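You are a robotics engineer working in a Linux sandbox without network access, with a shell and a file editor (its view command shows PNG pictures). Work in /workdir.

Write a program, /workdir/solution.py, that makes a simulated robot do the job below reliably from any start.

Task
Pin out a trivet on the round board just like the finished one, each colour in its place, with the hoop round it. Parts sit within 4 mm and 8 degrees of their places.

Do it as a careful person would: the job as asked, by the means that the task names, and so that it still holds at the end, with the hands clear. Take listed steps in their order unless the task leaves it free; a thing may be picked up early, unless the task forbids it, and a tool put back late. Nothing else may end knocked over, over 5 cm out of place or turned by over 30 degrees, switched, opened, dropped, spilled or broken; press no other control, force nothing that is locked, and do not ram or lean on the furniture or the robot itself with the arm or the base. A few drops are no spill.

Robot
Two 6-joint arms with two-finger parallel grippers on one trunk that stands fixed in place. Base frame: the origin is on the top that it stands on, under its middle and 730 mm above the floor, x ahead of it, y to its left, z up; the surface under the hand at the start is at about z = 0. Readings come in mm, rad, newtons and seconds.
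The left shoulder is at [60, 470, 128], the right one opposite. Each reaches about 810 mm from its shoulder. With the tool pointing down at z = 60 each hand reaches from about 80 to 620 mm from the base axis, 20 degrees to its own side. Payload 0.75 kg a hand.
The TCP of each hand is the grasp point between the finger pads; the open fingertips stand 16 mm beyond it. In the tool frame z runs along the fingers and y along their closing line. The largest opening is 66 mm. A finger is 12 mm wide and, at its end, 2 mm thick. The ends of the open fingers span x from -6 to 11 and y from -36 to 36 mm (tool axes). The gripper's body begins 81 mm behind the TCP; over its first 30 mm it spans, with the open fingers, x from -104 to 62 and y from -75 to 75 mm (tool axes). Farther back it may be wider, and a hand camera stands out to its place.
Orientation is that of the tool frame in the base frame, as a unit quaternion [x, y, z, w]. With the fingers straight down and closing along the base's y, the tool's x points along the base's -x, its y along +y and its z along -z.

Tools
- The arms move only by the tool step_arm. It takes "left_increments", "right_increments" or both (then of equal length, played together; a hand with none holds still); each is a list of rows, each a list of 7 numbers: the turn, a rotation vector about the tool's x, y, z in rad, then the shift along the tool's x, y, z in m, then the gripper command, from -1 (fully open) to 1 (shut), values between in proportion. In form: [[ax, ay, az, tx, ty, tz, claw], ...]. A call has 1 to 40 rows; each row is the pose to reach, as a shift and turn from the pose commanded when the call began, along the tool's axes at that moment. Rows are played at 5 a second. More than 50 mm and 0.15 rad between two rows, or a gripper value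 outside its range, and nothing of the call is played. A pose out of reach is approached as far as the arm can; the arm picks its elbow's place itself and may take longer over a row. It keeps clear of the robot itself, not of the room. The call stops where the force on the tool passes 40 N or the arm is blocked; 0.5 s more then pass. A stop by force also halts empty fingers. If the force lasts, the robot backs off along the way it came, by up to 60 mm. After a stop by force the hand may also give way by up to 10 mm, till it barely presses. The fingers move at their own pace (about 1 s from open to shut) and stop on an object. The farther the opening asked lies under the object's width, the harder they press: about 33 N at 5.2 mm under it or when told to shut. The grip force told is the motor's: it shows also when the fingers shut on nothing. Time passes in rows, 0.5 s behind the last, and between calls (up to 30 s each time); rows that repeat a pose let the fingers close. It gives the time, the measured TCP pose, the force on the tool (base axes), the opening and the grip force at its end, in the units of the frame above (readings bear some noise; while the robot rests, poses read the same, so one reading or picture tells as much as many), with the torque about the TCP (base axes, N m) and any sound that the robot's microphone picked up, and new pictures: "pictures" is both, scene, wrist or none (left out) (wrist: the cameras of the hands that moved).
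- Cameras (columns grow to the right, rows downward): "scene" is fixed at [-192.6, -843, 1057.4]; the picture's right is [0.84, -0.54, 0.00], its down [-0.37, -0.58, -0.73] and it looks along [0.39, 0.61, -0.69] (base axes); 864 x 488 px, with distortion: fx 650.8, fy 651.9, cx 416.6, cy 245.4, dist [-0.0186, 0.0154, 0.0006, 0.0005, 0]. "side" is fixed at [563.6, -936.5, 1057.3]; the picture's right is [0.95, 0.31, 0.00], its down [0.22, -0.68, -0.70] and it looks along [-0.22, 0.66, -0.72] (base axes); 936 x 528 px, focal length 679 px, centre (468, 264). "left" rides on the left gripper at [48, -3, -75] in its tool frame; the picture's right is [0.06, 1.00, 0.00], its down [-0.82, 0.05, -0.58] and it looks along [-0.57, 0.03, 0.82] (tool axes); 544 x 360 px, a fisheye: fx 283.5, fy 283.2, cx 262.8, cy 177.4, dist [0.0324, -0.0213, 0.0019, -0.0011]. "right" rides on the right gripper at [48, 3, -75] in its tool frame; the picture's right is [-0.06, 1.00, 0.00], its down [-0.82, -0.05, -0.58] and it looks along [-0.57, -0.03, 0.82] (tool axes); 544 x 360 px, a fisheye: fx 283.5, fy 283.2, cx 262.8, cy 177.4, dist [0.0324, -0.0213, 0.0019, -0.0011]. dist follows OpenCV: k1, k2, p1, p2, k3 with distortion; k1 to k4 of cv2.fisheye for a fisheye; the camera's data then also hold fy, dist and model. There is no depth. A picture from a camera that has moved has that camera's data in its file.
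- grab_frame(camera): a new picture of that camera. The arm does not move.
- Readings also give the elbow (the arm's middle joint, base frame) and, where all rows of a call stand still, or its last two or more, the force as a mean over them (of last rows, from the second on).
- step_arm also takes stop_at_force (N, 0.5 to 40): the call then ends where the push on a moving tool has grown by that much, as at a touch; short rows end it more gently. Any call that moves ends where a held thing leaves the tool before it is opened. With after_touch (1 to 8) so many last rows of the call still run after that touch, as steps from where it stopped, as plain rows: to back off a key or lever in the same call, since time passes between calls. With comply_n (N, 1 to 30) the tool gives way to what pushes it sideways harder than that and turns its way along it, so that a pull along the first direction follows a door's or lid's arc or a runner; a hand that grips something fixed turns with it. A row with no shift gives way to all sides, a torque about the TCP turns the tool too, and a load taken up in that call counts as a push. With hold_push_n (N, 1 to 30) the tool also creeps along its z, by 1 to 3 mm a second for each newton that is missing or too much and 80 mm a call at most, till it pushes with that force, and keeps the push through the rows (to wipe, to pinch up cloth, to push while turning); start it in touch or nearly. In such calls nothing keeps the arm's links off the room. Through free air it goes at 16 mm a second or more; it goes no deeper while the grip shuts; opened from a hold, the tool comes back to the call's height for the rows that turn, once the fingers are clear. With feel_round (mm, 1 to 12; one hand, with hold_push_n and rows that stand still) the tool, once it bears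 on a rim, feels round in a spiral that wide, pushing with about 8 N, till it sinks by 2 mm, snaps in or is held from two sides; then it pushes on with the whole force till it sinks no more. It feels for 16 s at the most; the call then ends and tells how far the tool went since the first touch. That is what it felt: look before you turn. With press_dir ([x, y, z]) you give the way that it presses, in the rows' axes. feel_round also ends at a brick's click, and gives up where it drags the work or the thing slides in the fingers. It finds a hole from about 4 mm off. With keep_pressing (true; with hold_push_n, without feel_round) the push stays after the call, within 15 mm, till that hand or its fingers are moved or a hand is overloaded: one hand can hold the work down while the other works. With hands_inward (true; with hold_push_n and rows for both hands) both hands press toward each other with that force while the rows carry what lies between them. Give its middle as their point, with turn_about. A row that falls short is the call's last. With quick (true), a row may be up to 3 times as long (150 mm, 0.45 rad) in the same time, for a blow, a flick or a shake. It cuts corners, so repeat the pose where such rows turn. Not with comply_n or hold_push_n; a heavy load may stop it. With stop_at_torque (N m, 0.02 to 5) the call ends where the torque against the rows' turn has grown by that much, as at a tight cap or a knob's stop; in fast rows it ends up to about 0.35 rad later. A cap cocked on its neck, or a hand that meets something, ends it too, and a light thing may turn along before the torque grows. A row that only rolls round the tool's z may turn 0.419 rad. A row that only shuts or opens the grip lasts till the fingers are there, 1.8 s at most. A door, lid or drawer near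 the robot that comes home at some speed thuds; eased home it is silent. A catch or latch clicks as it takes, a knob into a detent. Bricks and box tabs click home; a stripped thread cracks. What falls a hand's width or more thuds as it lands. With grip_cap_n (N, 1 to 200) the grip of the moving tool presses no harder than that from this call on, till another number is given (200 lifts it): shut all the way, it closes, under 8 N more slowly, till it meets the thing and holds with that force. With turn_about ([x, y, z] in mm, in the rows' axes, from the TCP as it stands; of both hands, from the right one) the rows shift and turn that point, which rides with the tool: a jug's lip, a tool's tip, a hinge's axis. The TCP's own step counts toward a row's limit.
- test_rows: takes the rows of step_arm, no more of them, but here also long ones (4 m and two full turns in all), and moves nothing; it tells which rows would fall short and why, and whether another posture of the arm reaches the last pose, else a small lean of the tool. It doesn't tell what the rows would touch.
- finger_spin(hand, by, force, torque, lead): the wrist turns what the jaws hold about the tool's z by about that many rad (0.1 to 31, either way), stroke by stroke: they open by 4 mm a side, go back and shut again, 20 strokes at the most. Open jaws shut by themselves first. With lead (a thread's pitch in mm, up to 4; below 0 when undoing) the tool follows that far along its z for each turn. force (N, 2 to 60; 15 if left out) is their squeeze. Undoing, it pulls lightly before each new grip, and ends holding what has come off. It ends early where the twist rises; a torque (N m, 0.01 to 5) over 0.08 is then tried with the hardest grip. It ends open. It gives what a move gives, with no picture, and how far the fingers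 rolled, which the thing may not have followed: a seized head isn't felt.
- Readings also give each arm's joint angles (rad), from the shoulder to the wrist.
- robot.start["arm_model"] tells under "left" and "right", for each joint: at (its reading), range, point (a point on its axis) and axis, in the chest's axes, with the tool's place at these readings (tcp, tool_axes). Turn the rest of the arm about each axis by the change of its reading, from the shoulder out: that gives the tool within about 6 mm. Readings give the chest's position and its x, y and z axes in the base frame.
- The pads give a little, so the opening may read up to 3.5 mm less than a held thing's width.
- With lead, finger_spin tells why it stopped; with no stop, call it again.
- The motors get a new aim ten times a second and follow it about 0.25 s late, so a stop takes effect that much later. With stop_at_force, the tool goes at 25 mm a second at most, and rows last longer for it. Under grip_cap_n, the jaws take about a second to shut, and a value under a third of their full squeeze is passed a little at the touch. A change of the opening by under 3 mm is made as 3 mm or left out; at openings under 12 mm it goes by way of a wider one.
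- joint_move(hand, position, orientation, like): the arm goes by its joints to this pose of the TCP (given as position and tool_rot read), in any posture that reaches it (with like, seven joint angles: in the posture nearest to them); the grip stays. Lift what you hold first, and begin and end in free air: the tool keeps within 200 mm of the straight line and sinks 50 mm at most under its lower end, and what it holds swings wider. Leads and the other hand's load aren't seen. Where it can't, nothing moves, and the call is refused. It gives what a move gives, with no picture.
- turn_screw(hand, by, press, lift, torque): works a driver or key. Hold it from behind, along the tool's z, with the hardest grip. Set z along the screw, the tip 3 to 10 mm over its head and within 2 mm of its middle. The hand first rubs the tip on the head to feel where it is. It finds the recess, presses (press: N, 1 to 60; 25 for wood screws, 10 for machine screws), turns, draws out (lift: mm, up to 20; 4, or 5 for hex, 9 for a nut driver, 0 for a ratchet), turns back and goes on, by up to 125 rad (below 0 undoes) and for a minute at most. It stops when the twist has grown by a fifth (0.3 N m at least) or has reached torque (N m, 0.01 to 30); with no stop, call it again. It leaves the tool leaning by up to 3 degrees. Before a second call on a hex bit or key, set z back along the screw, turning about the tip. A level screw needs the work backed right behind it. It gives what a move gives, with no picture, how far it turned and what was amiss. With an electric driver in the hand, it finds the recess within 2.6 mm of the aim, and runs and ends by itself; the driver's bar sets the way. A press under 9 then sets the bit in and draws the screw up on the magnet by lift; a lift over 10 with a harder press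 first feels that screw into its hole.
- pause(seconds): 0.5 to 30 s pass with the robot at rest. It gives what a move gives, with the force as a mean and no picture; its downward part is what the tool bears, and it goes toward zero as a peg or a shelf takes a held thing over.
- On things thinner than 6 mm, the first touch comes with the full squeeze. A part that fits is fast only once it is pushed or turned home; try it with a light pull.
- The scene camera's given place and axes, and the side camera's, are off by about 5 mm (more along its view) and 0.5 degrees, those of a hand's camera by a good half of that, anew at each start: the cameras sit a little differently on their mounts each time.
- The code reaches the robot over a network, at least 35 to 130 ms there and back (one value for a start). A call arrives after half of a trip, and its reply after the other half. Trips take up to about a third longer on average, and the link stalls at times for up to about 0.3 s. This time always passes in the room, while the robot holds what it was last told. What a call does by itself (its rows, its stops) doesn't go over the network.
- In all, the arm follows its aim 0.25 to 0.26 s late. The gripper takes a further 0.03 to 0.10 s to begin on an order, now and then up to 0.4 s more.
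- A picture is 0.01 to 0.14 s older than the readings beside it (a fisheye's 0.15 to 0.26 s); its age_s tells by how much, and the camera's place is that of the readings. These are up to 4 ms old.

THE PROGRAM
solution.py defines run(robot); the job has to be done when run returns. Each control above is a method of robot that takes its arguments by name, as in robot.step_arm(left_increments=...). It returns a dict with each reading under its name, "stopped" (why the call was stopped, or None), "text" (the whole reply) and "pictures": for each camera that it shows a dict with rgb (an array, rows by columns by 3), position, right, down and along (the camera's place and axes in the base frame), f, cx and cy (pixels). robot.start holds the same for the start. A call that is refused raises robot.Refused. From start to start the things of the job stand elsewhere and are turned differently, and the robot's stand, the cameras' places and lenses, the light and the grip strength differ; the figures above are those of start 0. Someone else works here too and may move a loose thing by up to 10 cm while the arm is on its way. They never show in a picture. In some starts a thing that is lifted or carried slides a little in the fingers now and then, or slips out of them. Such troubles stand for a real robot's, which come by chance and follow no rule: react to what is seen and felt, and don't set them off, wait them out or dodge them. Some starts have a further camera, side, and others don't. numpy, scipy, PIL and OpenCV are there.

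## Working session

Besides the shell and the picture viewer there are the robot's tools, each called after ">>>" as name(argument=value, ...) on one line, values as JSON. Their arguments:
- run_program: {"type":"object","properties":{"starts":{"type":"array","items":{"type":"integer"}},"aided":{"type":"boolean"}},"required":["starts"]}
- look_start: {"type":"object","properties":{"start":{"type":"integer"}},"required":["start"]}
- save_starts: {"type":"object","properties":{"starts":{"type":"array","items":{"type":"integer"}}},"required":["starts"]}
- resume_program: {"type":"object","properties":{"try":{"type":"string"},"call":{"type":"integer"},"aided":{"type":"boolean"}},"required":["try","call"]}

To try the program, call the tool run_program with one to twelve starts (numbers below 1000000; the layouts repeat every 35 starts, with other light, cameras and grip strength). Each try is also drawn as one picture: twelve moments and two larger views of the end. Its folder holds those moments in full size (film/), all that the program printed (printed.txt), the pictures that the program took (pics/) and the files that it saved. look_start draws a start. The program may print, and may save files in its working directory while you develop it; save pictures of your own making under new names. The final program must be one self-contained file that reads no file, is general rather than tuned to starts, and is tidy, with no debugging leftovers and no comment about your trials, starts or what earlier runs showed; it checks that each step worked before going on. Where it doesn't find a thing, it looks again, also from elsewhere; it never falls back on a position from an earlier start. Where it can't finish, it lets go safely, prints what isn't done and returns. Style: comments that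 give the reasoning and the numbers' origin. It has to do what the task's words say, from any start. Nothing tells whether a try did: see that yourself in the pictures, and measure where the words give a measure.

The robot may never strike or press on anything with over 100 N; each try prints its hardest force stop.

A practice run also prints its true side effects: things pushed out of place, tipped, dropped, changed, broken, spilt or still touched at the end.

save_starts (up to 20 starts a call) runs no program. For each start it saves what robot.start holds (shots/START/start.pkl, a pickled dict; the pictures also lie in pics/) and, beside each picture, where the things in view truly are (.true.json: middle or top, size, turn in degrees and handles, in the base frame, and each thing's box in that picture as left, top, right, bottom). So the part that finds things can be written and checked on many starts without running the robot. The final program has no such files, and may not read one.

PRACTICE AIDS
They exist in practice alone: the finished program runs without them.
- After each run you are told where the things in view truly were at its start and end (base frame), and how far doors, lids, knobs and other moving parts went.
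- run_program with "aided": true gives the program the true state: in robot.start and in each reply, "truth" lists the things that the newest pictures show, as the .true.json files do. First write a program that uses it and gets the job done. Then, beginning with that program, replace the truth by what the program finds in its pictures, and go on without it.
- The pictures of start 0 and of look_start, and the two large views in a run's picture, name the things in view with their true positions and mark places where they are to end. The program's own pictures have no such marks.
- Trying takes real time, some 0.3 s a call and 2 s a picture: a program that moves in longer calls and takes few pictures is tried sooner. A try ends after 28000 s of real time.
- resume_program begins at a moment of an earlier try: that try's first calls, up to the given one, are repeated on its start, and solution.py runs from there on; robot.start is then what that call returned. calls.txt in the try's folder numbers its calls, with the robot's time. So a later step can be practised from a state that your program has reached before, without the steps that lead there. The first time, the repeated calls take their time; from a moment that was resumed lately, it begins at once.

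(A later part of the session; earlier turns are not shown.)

```bash
cd /workdir; cat src/p3_board.py src/p5_room.py
```

```text
# ---------------------------------------------------------------- the round board

# The board's make, measured in hand camera pictures from many sides.
BOARD_RADIUS, BOARD_HEIGHT, BOARD_CHAMFER = 105.7, 18.0, 1.1
PIN_HEIGHT, PIN_RADIUS, PIN_CONE = 19.8, 1.5, 2.5
SIXTHS = np.arange(6) * 60 * DEG
# The centre pin, six more for rosettes and six for beads, in the board's axes.
PINS = np.vstack([np.zeros(3), 57.15 * heading(SIXTHS + 30 * DEG), 75.2 * heading(SIXTHS)])
SCREWS = 99.6 * heading(SIXTHS) + 0.7 * UP
PIVOT = 100.0       # a camera's pose is varied about a point this far ahead of it, where the fingertips are


def ring(radius, z, count=12):
    return radius * heading(np.arange(count) * 2 * np.pi / count) + z * UP


PIN_SHAPE = np.vstack([ring(PIN_RADIUS, 0), ring(PIN_RADIUS, PIN_HEIGHT - PIN_CONE), ring(0.6, PIN_HEIGHT)])


def warmth(rgb):
    """Red against blue: about 0.18 on wood, 0 on white and -0.09 on the table."""
    return (rgb[..., 0] - rgb[..., 2]) / (rgb.sum(-1) + 30)


def board_candidates(view):
    """(score, place) for the spots of the table that look most like a wooden disc of the board's size."""
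    cell = 5.0
    grid = np.stack([*np.meshgrid(np.arange(0, 750, cell), np.arange(-550, 550, cell), indexing="ij")], -1)
    grid = np.dstack([grid, np.full(grid.shape[:2], BOARD_HEIGHT)])
    rgb = sample(view.visible(), view.project(grid))
    # Dark pixels are arms, which tell nothing about what lies behind them.
    wood = np.nan_to_num(np.clip((warmth(rgb) - 0.1) / 0.05, -1, 1) * (rgb.sum(-1) > 200)).astype(np.float32)
    r = np.hypot(*np.meshgrid(*[np.arange(-28, 29) * cell] * 2))
    inside, outside = (r < BOARD_RADIUS - 6) * (0.3 + r / BOARD_RADIUS), (r > BOARD_RADIUS + 6) & (r < BOARD_RADIUS + 28)
    kernel = inside / inside.sum() - outside / outside.sum()
    score = cv2.filter2D(wood, -1, kernel.astype(np.float32) / 2, borderType=cv2.BORDER_CONSTANT)
    found = []
    for _ in range(2):
        best = np.unravel_index(score.argmax(), score.shape)
        found.append((float(score[best]), grid[best]))
        score[norm(grid - grid[best]) < BOARD_RADIUS] = -1
    return found


class Board:
    """The round board: the middle of its top, and its turn."""

    def __init__(self, centre, yaw=0.0):
        self.centre, self.yaw = np.array(centre, float), yaw

    def world(self, local):
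        return self.centre + local @ rot([0, 0, self.yaw]).T

    def rim_marks(self, view, image, reach):
        """Points of the rim with the pixel where wood gives way to table, up to reach pixels from where expected."""
        out = heading(np.arange(0, 360, 2) * DEG)
        # Where the board's side faces the camera its outline is the foot, which lies in shade and counts for less.
        foot = out @ (view.p - self.centre) > BOARD_RADIUS
        P = self.centre + out * BOARD_RADIUS - np.where(foot, BOARD_HEIGHT, BOARD_CHAMFER)[:, None] * UP
        uv = view.project(P)
        along = unit(view.project(P + 0.1 * np.cross(UP, out)) - uv)
        normal = along[:, ::-1] * [1, -1]
        normal *= np.sign(((view.project(P + out) - uv) * normal).sum(1))[:, None]
        steps = np.arange(-reach - 3, reach + 3.01, 0.5)
        line = uv[:, None] + normal[:, None] * steps[:, None]
        rgb = np.mean([sample(image, line + k * along[:, None]) for k in (-1.5, 0, 1.5)], 0)
        red = rgb[..., 0] - rgb[..., 2]
        at, _ = peaks(np.nan_to_num(red[:, 4:-8] - red[:, 8:-4]))
        rows, k = np.arange(len(P)), at.round().astype(int)
        inner, outer = rgb[rows, k], rgb[rows, k + 12]
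        good = (warmth(inner) > 0.06) & (warmth(outer) < warmth(inner) - 0.15) & (outer.sum(1) > 150)
        seen = uv + normal * (at / 2 - reach)[:, None]
        return [(P[good], seen[good], normal[good] * np.where(foot, 0.15, 0.5)[good, None])]

    @staticmethod
    def brass(view):
        """High on the pins: they are darker than the wood in blue more than in red, which the grain is not."""
        return 0.5 * np.log(view.rgb[..., 0] + 15) - np.log(view.rgb[..., 2] + 15)

    def pin_marks(self, view, brass, reach):
        """The middle of each pin in view, with the pixel where a drawing of the pin matches best."""
        marks = []
        for foot in self.world(PINS):
            outline = view.project(foot + PIN_SHAPE)
            low, high = np.floor(outline.min(0) - 3).astype(int), np.ceil(outline.max(0) + 4).astype(int)
            if (low < reach).any() or (high + reach > brass.shape[::-1]).any():
                continue
            drawing = np.zeros((high - low)[::-1] * 4, np.uint8)
            hull = cv2.convexHull(((outline - low + 0.5) * 4 - 0.5).astype(np.float32))
            cv2.fillConvexPoly(drawing, (hull * 16).round().astype(np.int32), 255, cv2.LINE_8, 4)
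            drawing = cv2.resize(drawing.astype(np.float32), tuple(map(int, high - low)), interpolation=cv2.INTER_AREA)
            drawing = cv2.GaussianBlur(drawing, (0, 0), 0.9)
            if view.hidden[low[1]:high[1], low[0]:high[0]][drawing > 1].any():
                continue
            match = cv2.matchTemplate(brass[low[1] - reach:high[1] + reach, low[0] - reach:high[0] + reach],
                                      drawing, cv2.TM_CCOEFF_NORMED)
            y, x = np.unravel_index(match.argmax(), match.shape)
            if match[y, x] < 0.72 or not (0 < x < 2 * reach and 0 < y < 2 * reach):
                continue
            m = match[y - 1:y + 2, x - 1:x + 2].astype(float)
            twist = (m[2, 2] + m[0, 0] - m[0, 2] - m[2, 0]) / 4
            bend = np.array([[m[1, 2] + m[1, 0] - 2 * m[1, 1], twist], [twist, m[2, 1] + m[0, 1] - 2 * m[1, 1]]])
            fine = np.linalg.lstsq(bend, [(m[1, 0] - m[1, 2]) / 2, (m[0, 1] - m[2, 1]) / 2], rcond=None)[0]
            middle = foot + UP * PIN_HEIGHT / 2
            marks.append(point_mark(middle, view.project(middle) + np.clip(fine, -1, 1) + [x - reach, y - reach], 1.0))
        return marks

    def screw_marks(self, view, image):
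        """Each screw head in view, with the middle of its grey patch in the wood."""
        steps = np.arange(-4.5, 4.51, 0.25)
        patch = np.stack([*np.meshgrid(steps, steps), np.zeros((len(steps),) * 2)], -1)
        patch = patch[norm(patch) < 4.5]
        marks = []
        for screw in self.world(SCREWS):
            rgb = sample(image, view.project(screw + patch))
            if not np.isfinite(rgb).all():
                continue
            grey = -warmth(rgb)
            low, high = np.percentile(grey, [15, 85])
            weight = np.clip((grey - low) / (high - low + 1e-6), 0.3, 0.7) - 0.3
            if high - low > 0.08 and weight[norm(patch) > 4.1].mean() < 0.08:
                marks.append(point_mark(screw, view.project(screw + weight @ patch / weight.sum()), 0.6))
        return marks

    def locate_camera(self, view, reaches, spread):
        """The view with its camera's pose refitted to rim, pins and screws, and how many pins and screws it used.

        reaches: the search width in pixels of each round; spread: how far off (mm, rad) the pose may be.
        """
        image, brass, step, spots = view.visible(), self.brass(view), np.zeros(6), []
        sigma = np.repeat(spread, 3)
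        pivot = view.p + view.R[:, 2] * PIVOT
        for reach in reaches:
            now = view.moved(step, pivot)
            spots = self.pin_marks(now, brass, reach + 2) if reach <= 10 else []
            spots += self.screw_marks(now, image) if reach <= 3 else []
            P, seen, weight = map(np.concatenate, zip(*self.rim_marks(now, image, reach), *spots))

            def misfit(x):
                # Marks are good to about 0.3 px.
                return np.r_[((view.moved(x * sigma, pivot).project(P) - seen) * weight).sum(1), 0.3 * x]

            x, information, _ = solve(misfit, step / sigma, 0.5, 3)
            step = x * sigma
        view = view.moved(step, pivot)
        view.covariance = np.linalg.inv(information / 0.3 ** 2) * np.outer(sigma, sigma)
        return view, sum(norm(view.project(P[0]) - seen[0]) < 1.2 for P, seen, _ in spots)

    def turn_seen(self, view):
        """The turn, within 30 degrees of its own, at which the pins show best in this view."""
        brass = self.brass(view)
        ridge = cv2.GaussianBlur(brass, (0, 0), 1.5) - cv2.GaussianBlur(brass, (0, 0), 6)
        ridge[cv2.dilate(view.hidden, np.ones((13, 13), np.uint8)) > 0] = 0
        ridge = cv2.dilate(np.clip(ridge, 0, 0.15), np.ones((5, 5), np.uint8))
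        turns = np.arange(-30, 30) * DEG
        P = np.array([Board(self.centre, self.yaw + turn).world(PINS[1:]) for turn in turns]) + UP * PIN_HEIGHT / 2
        return turns[np.nan_to_num(sample(ridge, view.project(P))).sum(1).argmax()]


def point_mark(point, pixel, weight):
    return np.array([point, point]), np.array([pixel, pixel]), np.eye(2) * weight


class Sight:
    """A hand camera's pose in the board's axes, with the joint readings that go with it."""

    def __init__(self, view, board):
        turn = rot([0, 0, board.yaw])
        self.q, self.R = view.q, turn.T @ view.R
        self.pivot = turn.T @ (view.p - board.centre) + self.R[:, 2] * PIVOT
        both = np.kron(np.eye(2), turn)
        # The gears' play adds about 0.3 mm and 1.5 mrad to the doubt that the picture leaves.
        doubt = both.T @ view.covariance @ both + np.diag([0.3] * 3 + [0.0015] * 3) ** 2
        self.weights = np.linalg.cholesky(np.linalg.inv(doubt)).T

    def misfit(self, arm, board):
        turn = rot([0, 0, -board.yaw])
        p, R = arm.camera_pose(*arm.forward(self.q + arm.offsets))
        return self.weights @ np.r_[turn @ (p + R[:, 2] * PIVOT - board.centre) - self.pivot, rotvec(turn @ R @ self.R.T)]


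def calibrate(arms, board):
    """Fits the arms' joint offsets, feet and camera mounts, and the board's place, to the arms' sights of it."""
    # Expected sizes: joints off by some degrees, the foot by some mm, the camera by 3 mm and 0.3 degrees.
    sigma = np.r_[[4 * DEG] * 6, 6, 6, 2, [3.0] * 3, [0.35 * DEG] * 3]
    arms = [arm for arm in arms if arm.sights]

    def misfit(x):
        board.centre, board.yaw = np.r_[x[:2], BOARD_HEIGHT], x[2] / 100
        for arm, own in zip(arms, x[3:].reshape(-1, len(sigma))):
            arm.calibration, (arm.offsets, arm.shift, shift, turn) = own.copy(), np.split(own * sigma, [6, 9, 12])
            arm.mount = (arm.given_mount[0] + shift, rot(turn) @ arm.given_mount[1])
        return np.concatenate([sight.misfit(arm, board) for arm in arms for sight in arm.sights] + [x[3:]])

    start = np.concatenate([board.centre[:2], [board.yaw * 100]] + [arm.calibration for arm in arms])
    solve(misfit, start, 3.0)


# ---------------------------------------------------------------- the finished trivet on its stand

# The stand's make, measured in hand camera pictures: the card's lean and the height of the trivet's middle.
CARD_LEAN, SAMPLE_HEIGHT = 57.7 * DEG, 106.0
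# The stand's side view as (distance behind the trivet's middle, height); it is 240 mm wide.
STAND_SIDE, STAND_HALF_WIDTH = np.array([[-68, 0], [-68, 14], [66, 228], [88, 230], [120, 10], [120, 0]]), 121.0
KINDS = [ROSETTE] * 7 + [BEAD] * 6      # what goes on each pin


class Stand:
    """The middle of the finished trivet, the way its card leans away, and how far off that place may be."""

    def __init__(self, middle, yaw, margin):
        self.middle, self.yaw, self.margin = middle, yaw, margin
        # The card's axes answer to the board's: up the card is away from the robot, as a worker would compare them.
        self.R = rot([0, 0, yaw]) @ rot([0, -CARD_LEAN, 0])

    def outline(self):
        side = np.array([[x, 0, z] for x, z in STAND_SIDE])
        local = np.vstack([side + [0, y, 0] for y in np.linspace(-STAND_HALF_WIDTH, STAND_HALF_WIDTH, 7)])
        return self.middle * [1, 1, 0] + local @ rot([0, 0, self.yaw]).T

    def pattern(self, view):
        """The colour on each pin, None where it does not show."""
        return [Part(kind, None, self.middle + self.R @ (pin + UP * (kind.half - HOOP.half)), self.R[:, 2]).colour_seen(view)
                for kind, pin in zip(KINDS, PINS)]


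def find_stand(view, margin):
    """The stand as this view shows it; None if it does not show."""
    rgb = view.visible()
    r, g, b = np.moveaxis(np.log(rgb + 20), -1, 0)
    image = np.clip(np.dstack([stripes(view), (r - g - 0.3) / 0.2, (g - np.maximum(r, b) - 0.05) / 0.15,
                               (warmth(rgb) - 0.05) / 0.1]), 0, 1)
    along = np.linspace(-1, 1, 12)[:, None] * [0, 112, 0]

    def shown(poses, local, channel):
        """The channel's mean over the last axis of points given in the card's axes, for poses (x, y, z, yaw)."""
        c, s = np.cos(poses[:, 3:]), np.sin(poses[:, 3:])
        x, y, z = (local.reshape(-1, 3) @ rot([0, -CARD_LEAN, 0]).T).T
        P = poses[:, None, :3] + np.stack([c * x - s * y, s * x + c * y, 0 * c + z], -1)
        values = np.nan_to_num(sample(image[..., channel], view.project(P)), nan=0.2)
        return values.reshape(-1, *local.shape[:-1]).mean(-1)

    def score(poses):
        """A ring of stripes on a plain card, red rosettes and green beads inside it, and a wooden lip below."""
        hoop = shown(poses, ring(89.5, 3, 24), 0) - shown(poses, ring(105, -7.5, 24), 0)
        red = np.sort(shown(poses, PINS[1:7, None] + ring(22, -2, 8), 1), 1)[:, -2:].mean(1)
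        green = np.sort(shown(poses, PINS[7:, None] + ring(5, 3, 4), 2), 1)[:, -3:].mean(1)
        lip = shown(poses, along + [-115, 0, -1], 3) - shown(poses, along + [-104, 0, -7.5], 3)
        return hoop + 0.5 * (red + green + lip) - 0.1 * ((poses[:, 2] - SAMPLE_HEIGHT) / margin * 2) ** 2

    grid = block((150, -500, -48), (740, 500, 48), 8)
    poses = np.column_stack([grid[:, :2], np.full(len(grid), SAMPLE_HEIGHT), grid[:, 2] * DEG])
    poses = np.vstack([some[shown(some, PINS[1:7], 1) > 0.25] for some in np.array_split(poses, 8)])[:30000]
    if len(poses) == 0:
        return None
    best = poses[score(poses).argmax()]
    for step in (4, 4, 3, 2, 2, 1, 1):
        poses = best + step * np.array(list(itertools.product((-1, 0, 1), repeat=4))) * [1, 1, 1, DEG]
        best = poses[score(poses).argmax()]
    return Stand(best[:3], best[3], margin) if score(best[None])[0] > 1.3 else None


# ---------------------------------------------------------------- keeping clear

def block(low, high, step):
    axes = [np.linspace(a, b, int(np.ceil((b - a) / step)) + 1) for a, b in zip(low, high)]
    return np.stack(np.meshgrid(*axes), -1).reshape(-1, 3)


# The open hand in tool axes, within the stated bounds and as the fixed cameras show it: rail, bracket, camera,
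# wrist, knuckles and fingertips.
HAND = np.vstack([block((-24, -76, -111), (24, 76, -78), 16), block((-106, -26, -140), (-24, 26, -81), 16),
                  block((24, -16, -111), (64, 16, -68), 16), block((-35, -35, -235), (35, 35, -111), 24),
                  block((-22, -69, -78), (22, 69, -34), 20)])
TIPS = block((-2, -35, TIP), (8, 35, TIP), 12)


def finger_points(shut, opening):
    """All that the two fingers fill between these two openings, in tool axes; they are wedges."""
    up, x, y = block((0, 0, 0), (1, 1, 1), 0.125).T
    up = up ** 1.5
    finger = np.column_stack([-1.6 - 18 * up + x * (9.8 + 28 * up),
                              shut / 2 + y * ((opening - shut) / 2 + 2.2 + 22 * up), TIP - 50 * up])
    return np.vstack([finger, finger * [1, -1, 1]])


class Heights:
    """How high things reach over each spot of the table."""
    CELL, CORNER, SHAPE = 2.0, np.array([-260.0, -720.0]), (540, 720)

    def __init__(self, top=None):
        # The table counts as 1 mm lower than it is: the soft arm may brush it with its fingertips.
        self.top = np.full(self.SHAPE, -1, np.float32) if top is None else top.copy()
        self.widened = {}

    @classmethod
    def places(cls):
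        return np.moveaxis(np.indices(cls.SHAPE), 0, -1) * cls.CELL + cls.CORNER

    def cells(self, P):
        index = np.clip(((P[..., :2] - self.CORNER) / self.CELL).round().astype(int), 0, np.array(self.SHAPE) - 1)
        return index[..., 0], index[..., 1]

    def post(self, centre, radius, top):
        near = block(centre * [1, 1, 0] - [radius, radius, 0], centre * [1, 1, 0] + [radius, radius, 0], self.CELL / 2)
        cells = self.cells(near[norm((near - centre)[:, :2]) <= radius])
        self.top[cells] = np.maximum(self.top[cells], top)

    def add_part(self, part):
        shares = [1] if part.kind is HOOP else np.linspace(0, 1, int(part.kind.radius))
        P = part.points(np.vstack([ring(r * share, z, int(4 * r)) for r, z in part.kind.section for share in shares]))
        np.maximum.at(self.top, self.cells(P), P[:, 2] + 0.5)

    def add_stand(self, stand):
        x, y = np.moveaxis((self.places() - stand.middle[:2]) @ rot([0, 0, stand.yaw])[:2, :2], -1, 0)
        x = x - np.clip(x - STAND_SIDE[2, 0], -stand.margin, stand.margin)
        top = np.interp(x, *STAND_SIDE[1:-1].T, left=-1, right=-1)
        self.top = np.maximum(self.top, np.where(np.abs(y) < STAND_HALF_WIDTH + stand.margin, top, -1).astype(np.float32))

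    def gap(self, P, margin):
        """The least height of these points above anything that comes within margin of them sideways."""
        if margin not in self.widened:
            size = 2 * int(round(margin / self.CELL)) + 1
            self.widened[margin] = cv2.dilate(self.top, cv2.getStructuringElement(cv2.MORPH_ELLIPSE, (size, size)))
        return (P[..., 2] - self.widened[margin][self.cells(P)]).min()


def forearm_points(arm, q):
    """The underside of the forearm, which is about 70 mm thick."""
    elbow, _, wrist = arm.frames(q)[2][2:5]
    across = unit(np.cross(wrist - elbow, UP))
    return np.vstack([np.linspace(elbow, wrist, 14) + across * y - 35 * UP for y in (-35, 0, 35)])
```

```bash
cd /workdir; cat src/p4_parts.py
```

```text
# ---------------------------------------------------------------- rosettes, beads and the hoop

class Kind:
    """A kind of part, as a solid of revolution; profile holds (radius, height) of the upper half of its section."""

    def __init__(self, name, roughness, sure, profile):
        self.name, self.roughness, self.sure = name, roughness, sure
        self.section = np.array([(r, side * z) for r, z in profile for side in (-1, 1)])
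        self.radius, self.half = self.section.max(0)
        self.surface = np.vstack([ring(r, z, 72) for r, z in self.section])


# Sections fitted to the outlines in hand camera pictures; the weave makes the outline ripple by the roughness.
ROSETTE = Kind("rosette", 0.35, 0.72, [(27.6, 0.8), (26.9, 2.2), (25.3, 3)])
BEAD = Kind("bead", 0.1, 0.85, [(9.5, 0), (9.5, 2), (9.4, 3.5), (9.05, 4.9), (8.3, 6.1), (7.3, 7.1), (6, 7.5)])
HOOP = Kind("hoop", 0.2, 0.62, [(87, 5.5), (87.8, 7), (89.5, 7.5), (91.2, 7), (92, 5.5)])
BORE_RADIUS, BORE_MOUTH = 2.6, 6.85     # where a bead's bore begins to look dark
HOOP_WALL, HOOP_STRIPES = 89.5, 54      # the radius of the middle of the hoop's wall, and its light stripes


def opponent(rgb):
    """Lightness and two colour differences; these count double, as shadows change them least."""
    r, g, b = np.moveaxis(rgb, -1, 0)
    return np.stack([(r + g + b) / 3, 1.5 * (r - b), 2 * g - r - b], -1)


def doubt(shift, turn, lever=(0, 0, 0)):
    """The covariance of a pose that may be off by so much along and about each axis; it lies at lever from the pivot."""
    root = np.diag(np.r_[np.ones(3) * shift, np.ones(3) * turn])
    root[:3, 3:] = np.cross(root[3:, 3:], lever).T
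    return root @ root.T


class Part:
    """A part's middle and axis, with the covariance of their shift and turn."""

    def __init__(self, kind, colour, centre, axis=UP, covariance=None):
        self.kind, self.colour, self.centre, self.axis = kind, colour, np.array(centre, float), unit(axis)
        self.covariance = doubt(1, 0.02) if covariance is None else covariance
        # Of the last fit: the share of the outline that was visible, the share of that which lay on an edge,
        # how many pixels it was swollen, and how dark a bead's bore showed.
        self.seen = self.match = self.swell = self.bore = 0.0

    def __str__(self):
        return f"{self.colour} {self.kind.name}"

    def placed(self, p, R):
        """This part, given in the frame (p, R), in the outer frame."""
        both = np.kron(np.eye(2), R)
        return Part(self.kind, self.colour, p + R @ self.centre, R @ self.axis, both @ self.covariance @ both.T)

    def within(self, p, R):
        return self.placed(-R.T @ p, R.T)

    def alike(self, other):
        return self.kind is other.kind and self.colour == other.colour

    def near(self, other, view):
        """Whether the two could be one and the same part; along the view's line of sight that is hard to tell."""
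        way, sight = other.centre - self.centre, unit(self.centre - view.p)
        return self.kind is other.kind and norm(np.cross(way, sight)) < 0.5 * self.kind.radius + 4 and norm(way) < 40

    def overlaps(self, other):
        """Whether the two lie across each other by over 4 mm, as seen from above; seated parts are 1 mm or more apart."""
        apart, radii = norm((other.centre - self.centre)[:2]), sorted([self.kind.radius, other.kind.radius])
        return apart < sum(radii) - 4 and (radii[1] < HOOP.radius or apart + radii[0] > HOOP_WALL + 2)

    def bulk(self):
        return self.points(self.kind.surface[::3])

    def tilt(self):
        return np.arccos(min(1.0, abs(self.axis[2])))

    def angle_to(self, other):
        return np.arccos(min(1.0, abs(self.axis @ other.axis)))

    def points(self, local):
        return self.centre + local @ turn_between(UP, self.axis).T

    def outline(self, view):
        """Points of the part that lie on its outline in this view, and for each a direction out of the part."""
        if self.kind is HOOP:
            out = ring(1, 0, 120)
            P = self.points(out[:, None] * HOOP.section[:, :1] + UP * HOOP.section[:, 1:])
            across = unit(np.cross(self.points(np.cross(UP, out)) - self.centre, P.mean(1) - view.p))
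            extent, rows = ((P - view.p) * across[:, None]).sum(2), np.arange(len(P))
            return np.vstack([P[rows, extent.argmax(1)], P[rows, extent.argmin(1)]]), np.vstack([across, -across])
        P = self.points(self.kind.surface)
        Q = (P - view.p) @ turn_between(UP, unit(self.centre - view.p))
        flat = (1000 * Q[:, :2] / np.maximum(Q[:, 2:], 1)).astype(np.float32)
        hull = cv2.convexHull(flat, returnPoints=False).ravel()
        hull = np.r_[hull, hull[0]]
        # The points are spread evenly, so that the share of them on an edge is a share of the outline's length.
        length = np.r_[0, np.cumsum(norm(np.diff(flat[hull], axis=0)))]
        P = np.column_stack([np.interp(np.arange(72) * length[-1] / 72, length, x) for x in P[hull].T])
        across = unit(np.cross(np.roll(P, 1, 0) - np.roll(P, -1, 0), P - view.p))
        return P, across * np.sign((across * (P - self.centre)).sum())

    def edge_marks(self, view, image, reach):
        """The outline's points with the pixels and normals of the picture's edges, up to reach pixels away."""
        P, across = self.outline(view)
        uv = view.project(P)
        tangent = unit(view.project(P + 0.1 * np.cross(across, unit(P - view.p))) - uv)
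        normal = tangent[:, ::-1] * [1, -1]
        normal *= np.sign(((view.project(P + 0.1 * across) - uv) * normal).sum(1))[:, None]
        line = uv[:, None] + normal[:, None] * np.arange(-reach - 1, reach + 4.01, 0.5)[:, None]
        colour = np.mean([sample(image, line + k * tangent[:, None]) for k in (-1, 0, 1)], 0)
        change = norm(opponent(colour[:, 4:] - colour[:, :-4]))
        # The outline has an even ground outside it, which the edges within the weave have not.
        edge = change[:, :-6] - 0.6 * np.nan_to_num(np.maximum(change[:, 6:] - 8, 0))
        level = 20 + 0.15 * np.nan_to_num(colour[:, 2:-8].mean(2))
        strength = np.nan_to_num(np.tanh(np.maximum(edge, 0) / level))
        # First the whole outline is shifted and swollen to where it meets most edges; then each point looks round it.
        steps = np.arange(-reach, reach + 0.1, max(1, reach / 8))
        trials = np.array(list(itertools.product(steps, steps, steps[np.abs(steps) <= reach / 3])))
        offset = trials[:, :2] @ normal.T + trials[:, 2:]
        index = np.clip((offset + reach) * 2, 0, 4 * reach).round().astype(int)
        votes = (strength[np.arange(len(P)), index] * (np.abs(offset) <= reach)).sum(1) - 0.5 * norm(trials) / reach
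        near = np.exp(-0.5 * ((np.arange(4 * reach + 1) / 2 - reach - offset[votes.argmax(), :, None]) / (1.5 + reach / 4)) ** 2)
        k = np.clip((np.nan_to_num(edge) * near).argmax(1), 1, 4 * reach - 1)
        rows = np.arange(len(P))
        around = change[rows[:, None], k[:, None] + [-1, 0, 1]]
        visible = np.isfinite(change[:, 2 * reach - 2:2 * reach + 3]).all(1)
        good = np.isfinite(around).all(1) & (strength[rows, k] > 0.25)
        at = k + peaks(np.nan_to_num(around))[0] - 1
        return P[good], (uv + normal * (at / 2 - reach)[:, None])[good], normal[good], visible

    def bore_mark(self, view, reach):
        """The mouth of a bead's bore with the pixel and contrast of the dark spot that matches it; None if none shows."""
        facing = self.axis * np.sign(self.axis @ (view.p - self.centre))
        mouth = self.centre + facing * BORE_MOUTH
        squarely = facing @ unit(view.p - mouth)
        if squarely < 0.35:
            return None
        uv = view.project(mouth)
        rim = view.project(mouth + ring(BORE_RADIUS, 0) @ turn_between(UP, facing).T) - uv
        spots = uv + np.stack(np.meshgrid(*[np.arange(-reach, reach + 0.1, 0.5)] * 2), -1)
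        light = np.log(view.visible() + 10)
        inside, outside = (sample(light, spots[:, :, None] + rim * k) for k in (0.7, 1.35))
        # Within 10 degrees of its axis the camera looks through the bore, and anything may show there.
        change = np.abs(outside - inside) if squarely > 0.985 else outside - inside
        contrast = np.nan_to_num(np.sort(change.mean(-1), -1)[..., :9].mean(-1))
        if contrast.max() < 0.07:
            return None
        weight = np.maximum(contrast - 0.8 * contrast.max(), 0)
        return mouth, (spots * weight[..., None]).sum((0, 1)) / weight.sum(), contrast.max()

    def fit(self, view, slack, reaches=(8, 3, 2), swell=None):
        """The part refitted to this view; slack is the covariance of what may have changed since the last one.

        Blur, glare and the weave swell the outline by some pixels; swell gives them where they are known.
        """
        image, x = view.visible(), np.zeros(7)
        root = np.linalg.cholesky(self.covariance + slack + doubt(1e-3, 1e-5))
        rough = np.hypot(0.45, self.kind.roughness * view.f[0] / norm(self.centre - view.p))
        swell, leeway = (0.0, rough) if swell is None else (swell, 0.25)
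        part = self
        for reach in reaches:
            P, seen, normal, visible = part.edge_marks(view, image, reach)
            edges = len(P)
            bore = part.bore_mark(view, reach + 2) if self.kind is BEAD and reach <= 4 else None
            if bore:
                P, seen, normal = (np.vstack(pair) for pair in zip((P, seen, normal), point_mark(*bore[:2], 2.0)))
            arms = (P - part.centre) @ rot(root[3:] @ x[:6])

            def misfit(x):
                step = root @ x[:6]
                error = ((view.project(self.centre + step[:3] + arms @ rot(step[3:]).T) - seen) * normal).sum(1)
                error[:edges] += swell + leeway * x[6]
                return np.r_[error, x]      # neighbouring marks err alike, so each counts as good to 1 px only

            x, information, error = solve(misfit, x, 0.7, 3)
            step = root @ x[:6]
            part = Part(self.kind, self.colour, self.centre + step[:3], rot(step[3:]) @ self.axis,
                        root @ np.linalg.inv(information)[:6, :6] @ root.T)
        part.seen, part.swell = visible.mean(), swell + leeway * x[6]
        part.match = min(1.0, np.exp(-0.5 * (error[:edges] / (0.3 + 0.6 * rough)) ** 2).sum() / max(visible.sum(), 12))
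        # A bead's outline suits several tilts and only its dark bore tells which. That has to show if the bead
        # faces the camera, unless the camera looks right through it.
        facing = abs(part.axis @ unit(view.p - part.centre))
        if bore and norm(error[edges:edges + 2]) < 2.5:
            part.bore = bore[2]
        elif self.kind is BEAD:
            part.match *= 0.7 if 0.55 < facing < 0.96 else 0.86
        # Seen edge on, a rosette would match any straight edge.
        if self.kind is ROSETTE and facing < 0.3:
            part.match *= 0.5
        return part

    def study(self, views):
        """The pose that suits all these views best; it is tried upright first, then tilted every way."""
        tilts = {BEAD: (35, 65, 90), ROSETTE: (18, 36, 55), HOOP: (7, 14)}[self.kind]
        axes = [self.axis] + [UP * np.cos(tilt * DEG) + way for tilt in tilts for way in ring(np.sin(tilt * DEG), 0, 8)]
        best = None
        for axis in axes:
            part, matches = Part(self.kind, self.colour, self.centre, axis, doubt([4, 4, 8], tilts[0] * DEG / 2)), []
            for view in views:
                part = part.fit(view, doubt(0.7, 0.005), (18, 7, 3, 2))
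                matches.append(part.match)
            # A part lies on something, between the table and the pins' tips; one view tells heights to about 8 mm.
            lowest = part.bulk()[:, 2].min()
            part.match = np.mean(matches) / 2 + min(matches) / 2 - max(0, -8 - lowest, lowest - 40) / 50
            if best is None or part.match > best.match + 0.02:
                best = part
            if best.match > self.kind.sure:
                break
        return best

    def gone(self, view):
        """Whether this view has a good sight of the part's place and shows no such outline there."""
        way = self.centre - view.p
        if norm(way) > 380 or unit(way)[2] > -0.7 or not np.isfinite(sample(view.rgb, view.project(self.centre[None]))).all():
            return False
        part = self.fit(view, doubt(4, 0.05), (10, 3, 2))
        return part.seen > 0.75 and part.match < 0.3

    def told(self, rows, values, sigmas):
        """The part, given that these rows of its pose (shift, then turn) have to change by values, give or take."""
        gain = self.covariance[:, rows] @ np.linalg.inv(self.covariance[np.ix_(rows, rows)] + np.diag(np.square(sigmas)))
        step = gain @ values
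        part = Part(self.kind, self.colour, self.centre + step[:3], rot(step[3:]) @ self.axis,
                    self.covariance - gain @ self.covariance[rows])
        part.match, part.swell = self.match, self.swell
        return part

    def colour_seen(self, view):
        """The colour that this view shows in the part's place; None if no part has it, or if it is not one all over."""
        facing = unit(view.p - self.centre)
        if self.kind is HOOP:
            # In step with the stripes, the logarithm of the lightness swings by 0.3 to 0.5; on other things by 0.05.
            wall = self.points(ring(HOOP_WALL, 4 * np.sign(self.axis @ facing), 720))
            light = np.log(sample(view.visible(0.4), view.project(wall)).sum(1) + 60).reshape(12, -1)
            wave = np.exp(2j * np.pi * HOOP_STRIPES * np.arange(60) / 720)
            swing = 2 * np.abs(((light - light.mean(1, keepdims=True)) * wave).mean(1))
            return "striped" if (swing > 0.12).sum() > max(2, np.isfinite(swing).sum() / 2) else None
        if self.kind is BEAD:
            P = self.centre + np.stack([ring(r, 0, 24) for r in (4.5, 6, 7.5)], 1) @ turn_between(UP, facing).T
        else:
            P = self.points(np.stack([ring(r, np.sign(self.axis @ facing) * 3, 48) for r in (14, 17, 20, 23)], 1))
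        # Red is the first to be overexposed, at a level of its own in each picture; all that is as bright counts as white.
        white = max(np.percentile(view.rgb[::2, ::2, 0], 99.9), 180)
        rgb = np.minimum(sample(view.visible(0.4), view.project(P)), white) + 3
        # Each picture has an exposure of its own, so lightness is taken against the picture's bright parts.
        rgb /= np.percentile(view.rgb[::4, ::4].mean(2), 85)
        whole, *sectors = (colour_name(self.kind, some) for some in [rgb, *np.split(rgb, 6)])
        # A cream bead is smooth, unlike the weave: its lightness changes little from one sample to the next.
        change = np.abs(np.diff(np.log(rgb.sum(2)), axis=0))
        if self.kind is BEAD and whole == "cream" and (change > 0.2).sum() > 0.22 * np.isfinite(change).sum():
            return None
        shown = np.isfinite(rgb[..., 0]).reshape(6, -1).mean(1) > 1 / 3
        return whole if sectors.count(whole) > (0.45 if self.kind is BEAD else 0.6) * shown.sum() else None


def colour_name(kind, rings):
    """The colour of a part of this kind that shows these pixels, taken along rings; None if there is none such.

    As logarithms against green, (red, blue) measure (-0.43, -0.32) on green and (0.04, -0.11) on cream beads,
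    (0.08, -0.19) on cream, (0.07, -0.05) on black and (0.9, -0.15) on red rosettes, (0.2, -0.38) on wood
    and (-0.16, 0.13) on the table. Glare takes the red one to (0.2, 0), but makes it light as well.
    """
    rgb = rings[np.isfinite(rings[..., 0])]
    if rgb.size <= rings.size / 3:
        return None
    dark, light = np.log(np.percentile(rgb.mean(1), [20, 50]))
    red, _, blue = np.log(np.median(rgb / rgb[:, 1:2], 0))
    if kind is BEAD:
        if red < -0.22 and blue < -0.12:
            return "green"
        return "cream" if -0.08 < red < 0.2 and blue > -0.3 and light > -0.7 else None
    if red < -0.06 or blue < -0.3:
        return None
    if red + blue > 0.12 - 0.15 * min(light, 0):
        return "red"
    # Glare can make the black one light or speckled, but neither yellow nor light all over.
    if dark < 8 * blue - 0.15:
        return "black"
    # Two samples on is the next stripe: lightness changes by 0.2 to 1.2 there, on cream by 0.1 even under a shadow's edge.
    change = np.abs(np.log(rings[2:].sum(2) / rings[:-2].sum(2)))
    return "striped" if (change > 0.24 + 0.07 * dark).sum() > np.isfinite(change).sum() / 2 else "cream"


def on_table(P):
    """Whether places lie on the robot's table; the next table has hoops and bands that are no part of the job."""
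    return (P[..., 0] > -90) & (P[..., 0] < 740) & (np.abs(P[..., 1]) < 570)


def spot_discs(view, kind, height):
    """Guesses at parts of this kind: discs of its size that have more of a part's colour than all round them."""
    r, g, b = np.moveaxis(np.log(view.visible(0.7) + 20), -1, 0)
    pale = np.minimum(np.minimum(r, g), b)
    uv = np.stack(np.meshgrid(*[np.arange(0.0, n, 2) for n in pale.shape[::-1]]), -1)
    centres = view.at_height(uv, height)
    sight = unit(centres - view.p)
    u = unit(np.cross(sight, UP + 1e-6))
    sideways, upright, flat = (view.project(centres + e) - uv for e in (u, np.cross(u, sight), np.cross(u, UP)))

    def circle(image, radius, other, middle=uv):
        """The image's values, least first, on a circle round each pixel; sideways and other span its plane."""
        x, y, _ = ring(1, 0, 16).T[..., None]
        offsets = (sideways[:, :, None] * x + other[:, :, None] * y) * np.atleast_3d(radius)[..., None]
        values = sample(image, (middle[:, :, None] + offsets).reshape(len(uv), -1, 2))
        return np.sort(values.reshape(*offsets.shape[:3], -1), 2)

    # A bead looks round from all sides; a rosette is taken to lie flat.
    if kind is BEAD:
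        creamy = np.minimum(g - np.nanmedian(g) + 0.6, 0) - 1.5 * np.hypot(r - g - 0.05, b - g + 0.11)
        # Where wood meets table their colours mix to cream, in a line that is too thin to last through this.
        creamy = cv2.morphologyEx(np.nan_to_num(creamy, nan=-1), cv2.MORPH_OPEN, np.ones((3, 3), np.uint8))
        image, other = np.dstack([1.5 * (g - np.maximum(r, b)), pale, creamy]), upright
    else:
        busy = cv2.GaussianBlur(np.nan_to_num(stripes(view)), (0, 0), 2)
        image, other = np.dstack([r - g, 2 * pale, -np.maximum(r, b), busy]), flat
    inside = circle(image, 0.7 * kind.radius, other)
    outside = -circle(-image, 1.1 * kind.radius + 1.5 + 2 / norm(sideways), other)
    contrast = np.nan_to_num(inside[:, :, 2:7].mean(2) - outside[:, :, 1:3].mean(2)).max(-1)
    if kind is BEAD:
        # On pale wood in glare only the bore tells; unlike a brass pin it is as dark in red as in blue.
        mouth, image = view.project(centres + BORE_MOUTH * UP), np.dstack([1.4 * r - 0.4 * b, creamy])
        face, bore = circle(image, 4.8, flat, mouth), circle(image, 1.3, flat, mouth)
        darker, uneven = face[:, :, 1, 0] - bore[:, :, 12, 0], face[:, :, 13, 0] - face[:, :, 1, 0]
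        contrast = np.fmax(contrast, (darker - 0.7 * uneven) * (face[:, :, 8, 1] > -0.2))
    usable = np.isfinite(outside[:, :, 10, 0]) & (sight[..., 2] < -0.6) & on_table(centres) & (norm(other) > 0.45)
    score = cv2.GaussianBlur((contrast * usable).clip(0).astype(np.float32), (0, 0), 0.6)
    found = []
    while score.max() > (0.1 if kind is BEAD else 0.15) and len(found) < 16:
        best = np.unravel_index(score.argmax(), score.shape)
        near = norm(centres - centres[best]) < 1.5 * kind.radius
        weight = np.maximum(score - 0.5 * score[best], 0) * near
        found.append(Part(kind, None, np.tensordot(weight, centres, 2) / weight.sum()))
        score[near] = 0
    return found


def stripes(view):
    """1 where light and dark lie close together, as on the hoop, and 0 on even ground."""
    light, window = np.log(cv2.GaussianBlur(view.rgb.sum(2), (0, 0), 0.6) + 60), np.ones((5, 5), np.uint8)
    image = np.clip((cv2.dilate(light, window) - cv2.erode(light, window) - 0.15) / 0.55, 0, 1)
    image[view.hidden > 0] = np.nan
    return image


def spot_hoop(view, height):
    """A guess at the hoop, if there is one: the best ring of stripes that has its size and even ground round it."""
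    cell = 3.0
    x, y = np.meshgrid(np.arange(-90, 740, cell), np.arange(-600, 600, cell), indexing="ij")
    grid = np.dstack([x, y, np.full(x.shape, height)])
    busy = sample(stripes(view), view.project(grid))
    shown = (np.isfinite(busy) & (unit(grid - view.p)[..., 2] < -0.45)).astype(np.float32)
    r = np.hypot(*np.meshgrid(*[np.arange(-40, 41) * cell] * 2))

    def mean_on(radius):
        band = (np.abs(r - radius) < cell).astype(np.float32)
        total, share = (cv2.filter2D(image, -1, band / band.sum(), borderType=cv2.BORDER_CONSTANT)
                        for image in (np.nan_to_num(busy) * shown, shown))
        return total / np.maximum(share, 0.6)

    score = mean_on(HOOP.radius - 2.5) - mean_on(HOOP.radius + 16)
    best = np.unravel_index(score.argmax(), score.shape)
    return [Part(HOOP, None, grid[best])] if score[best] > 0.35 else []
```

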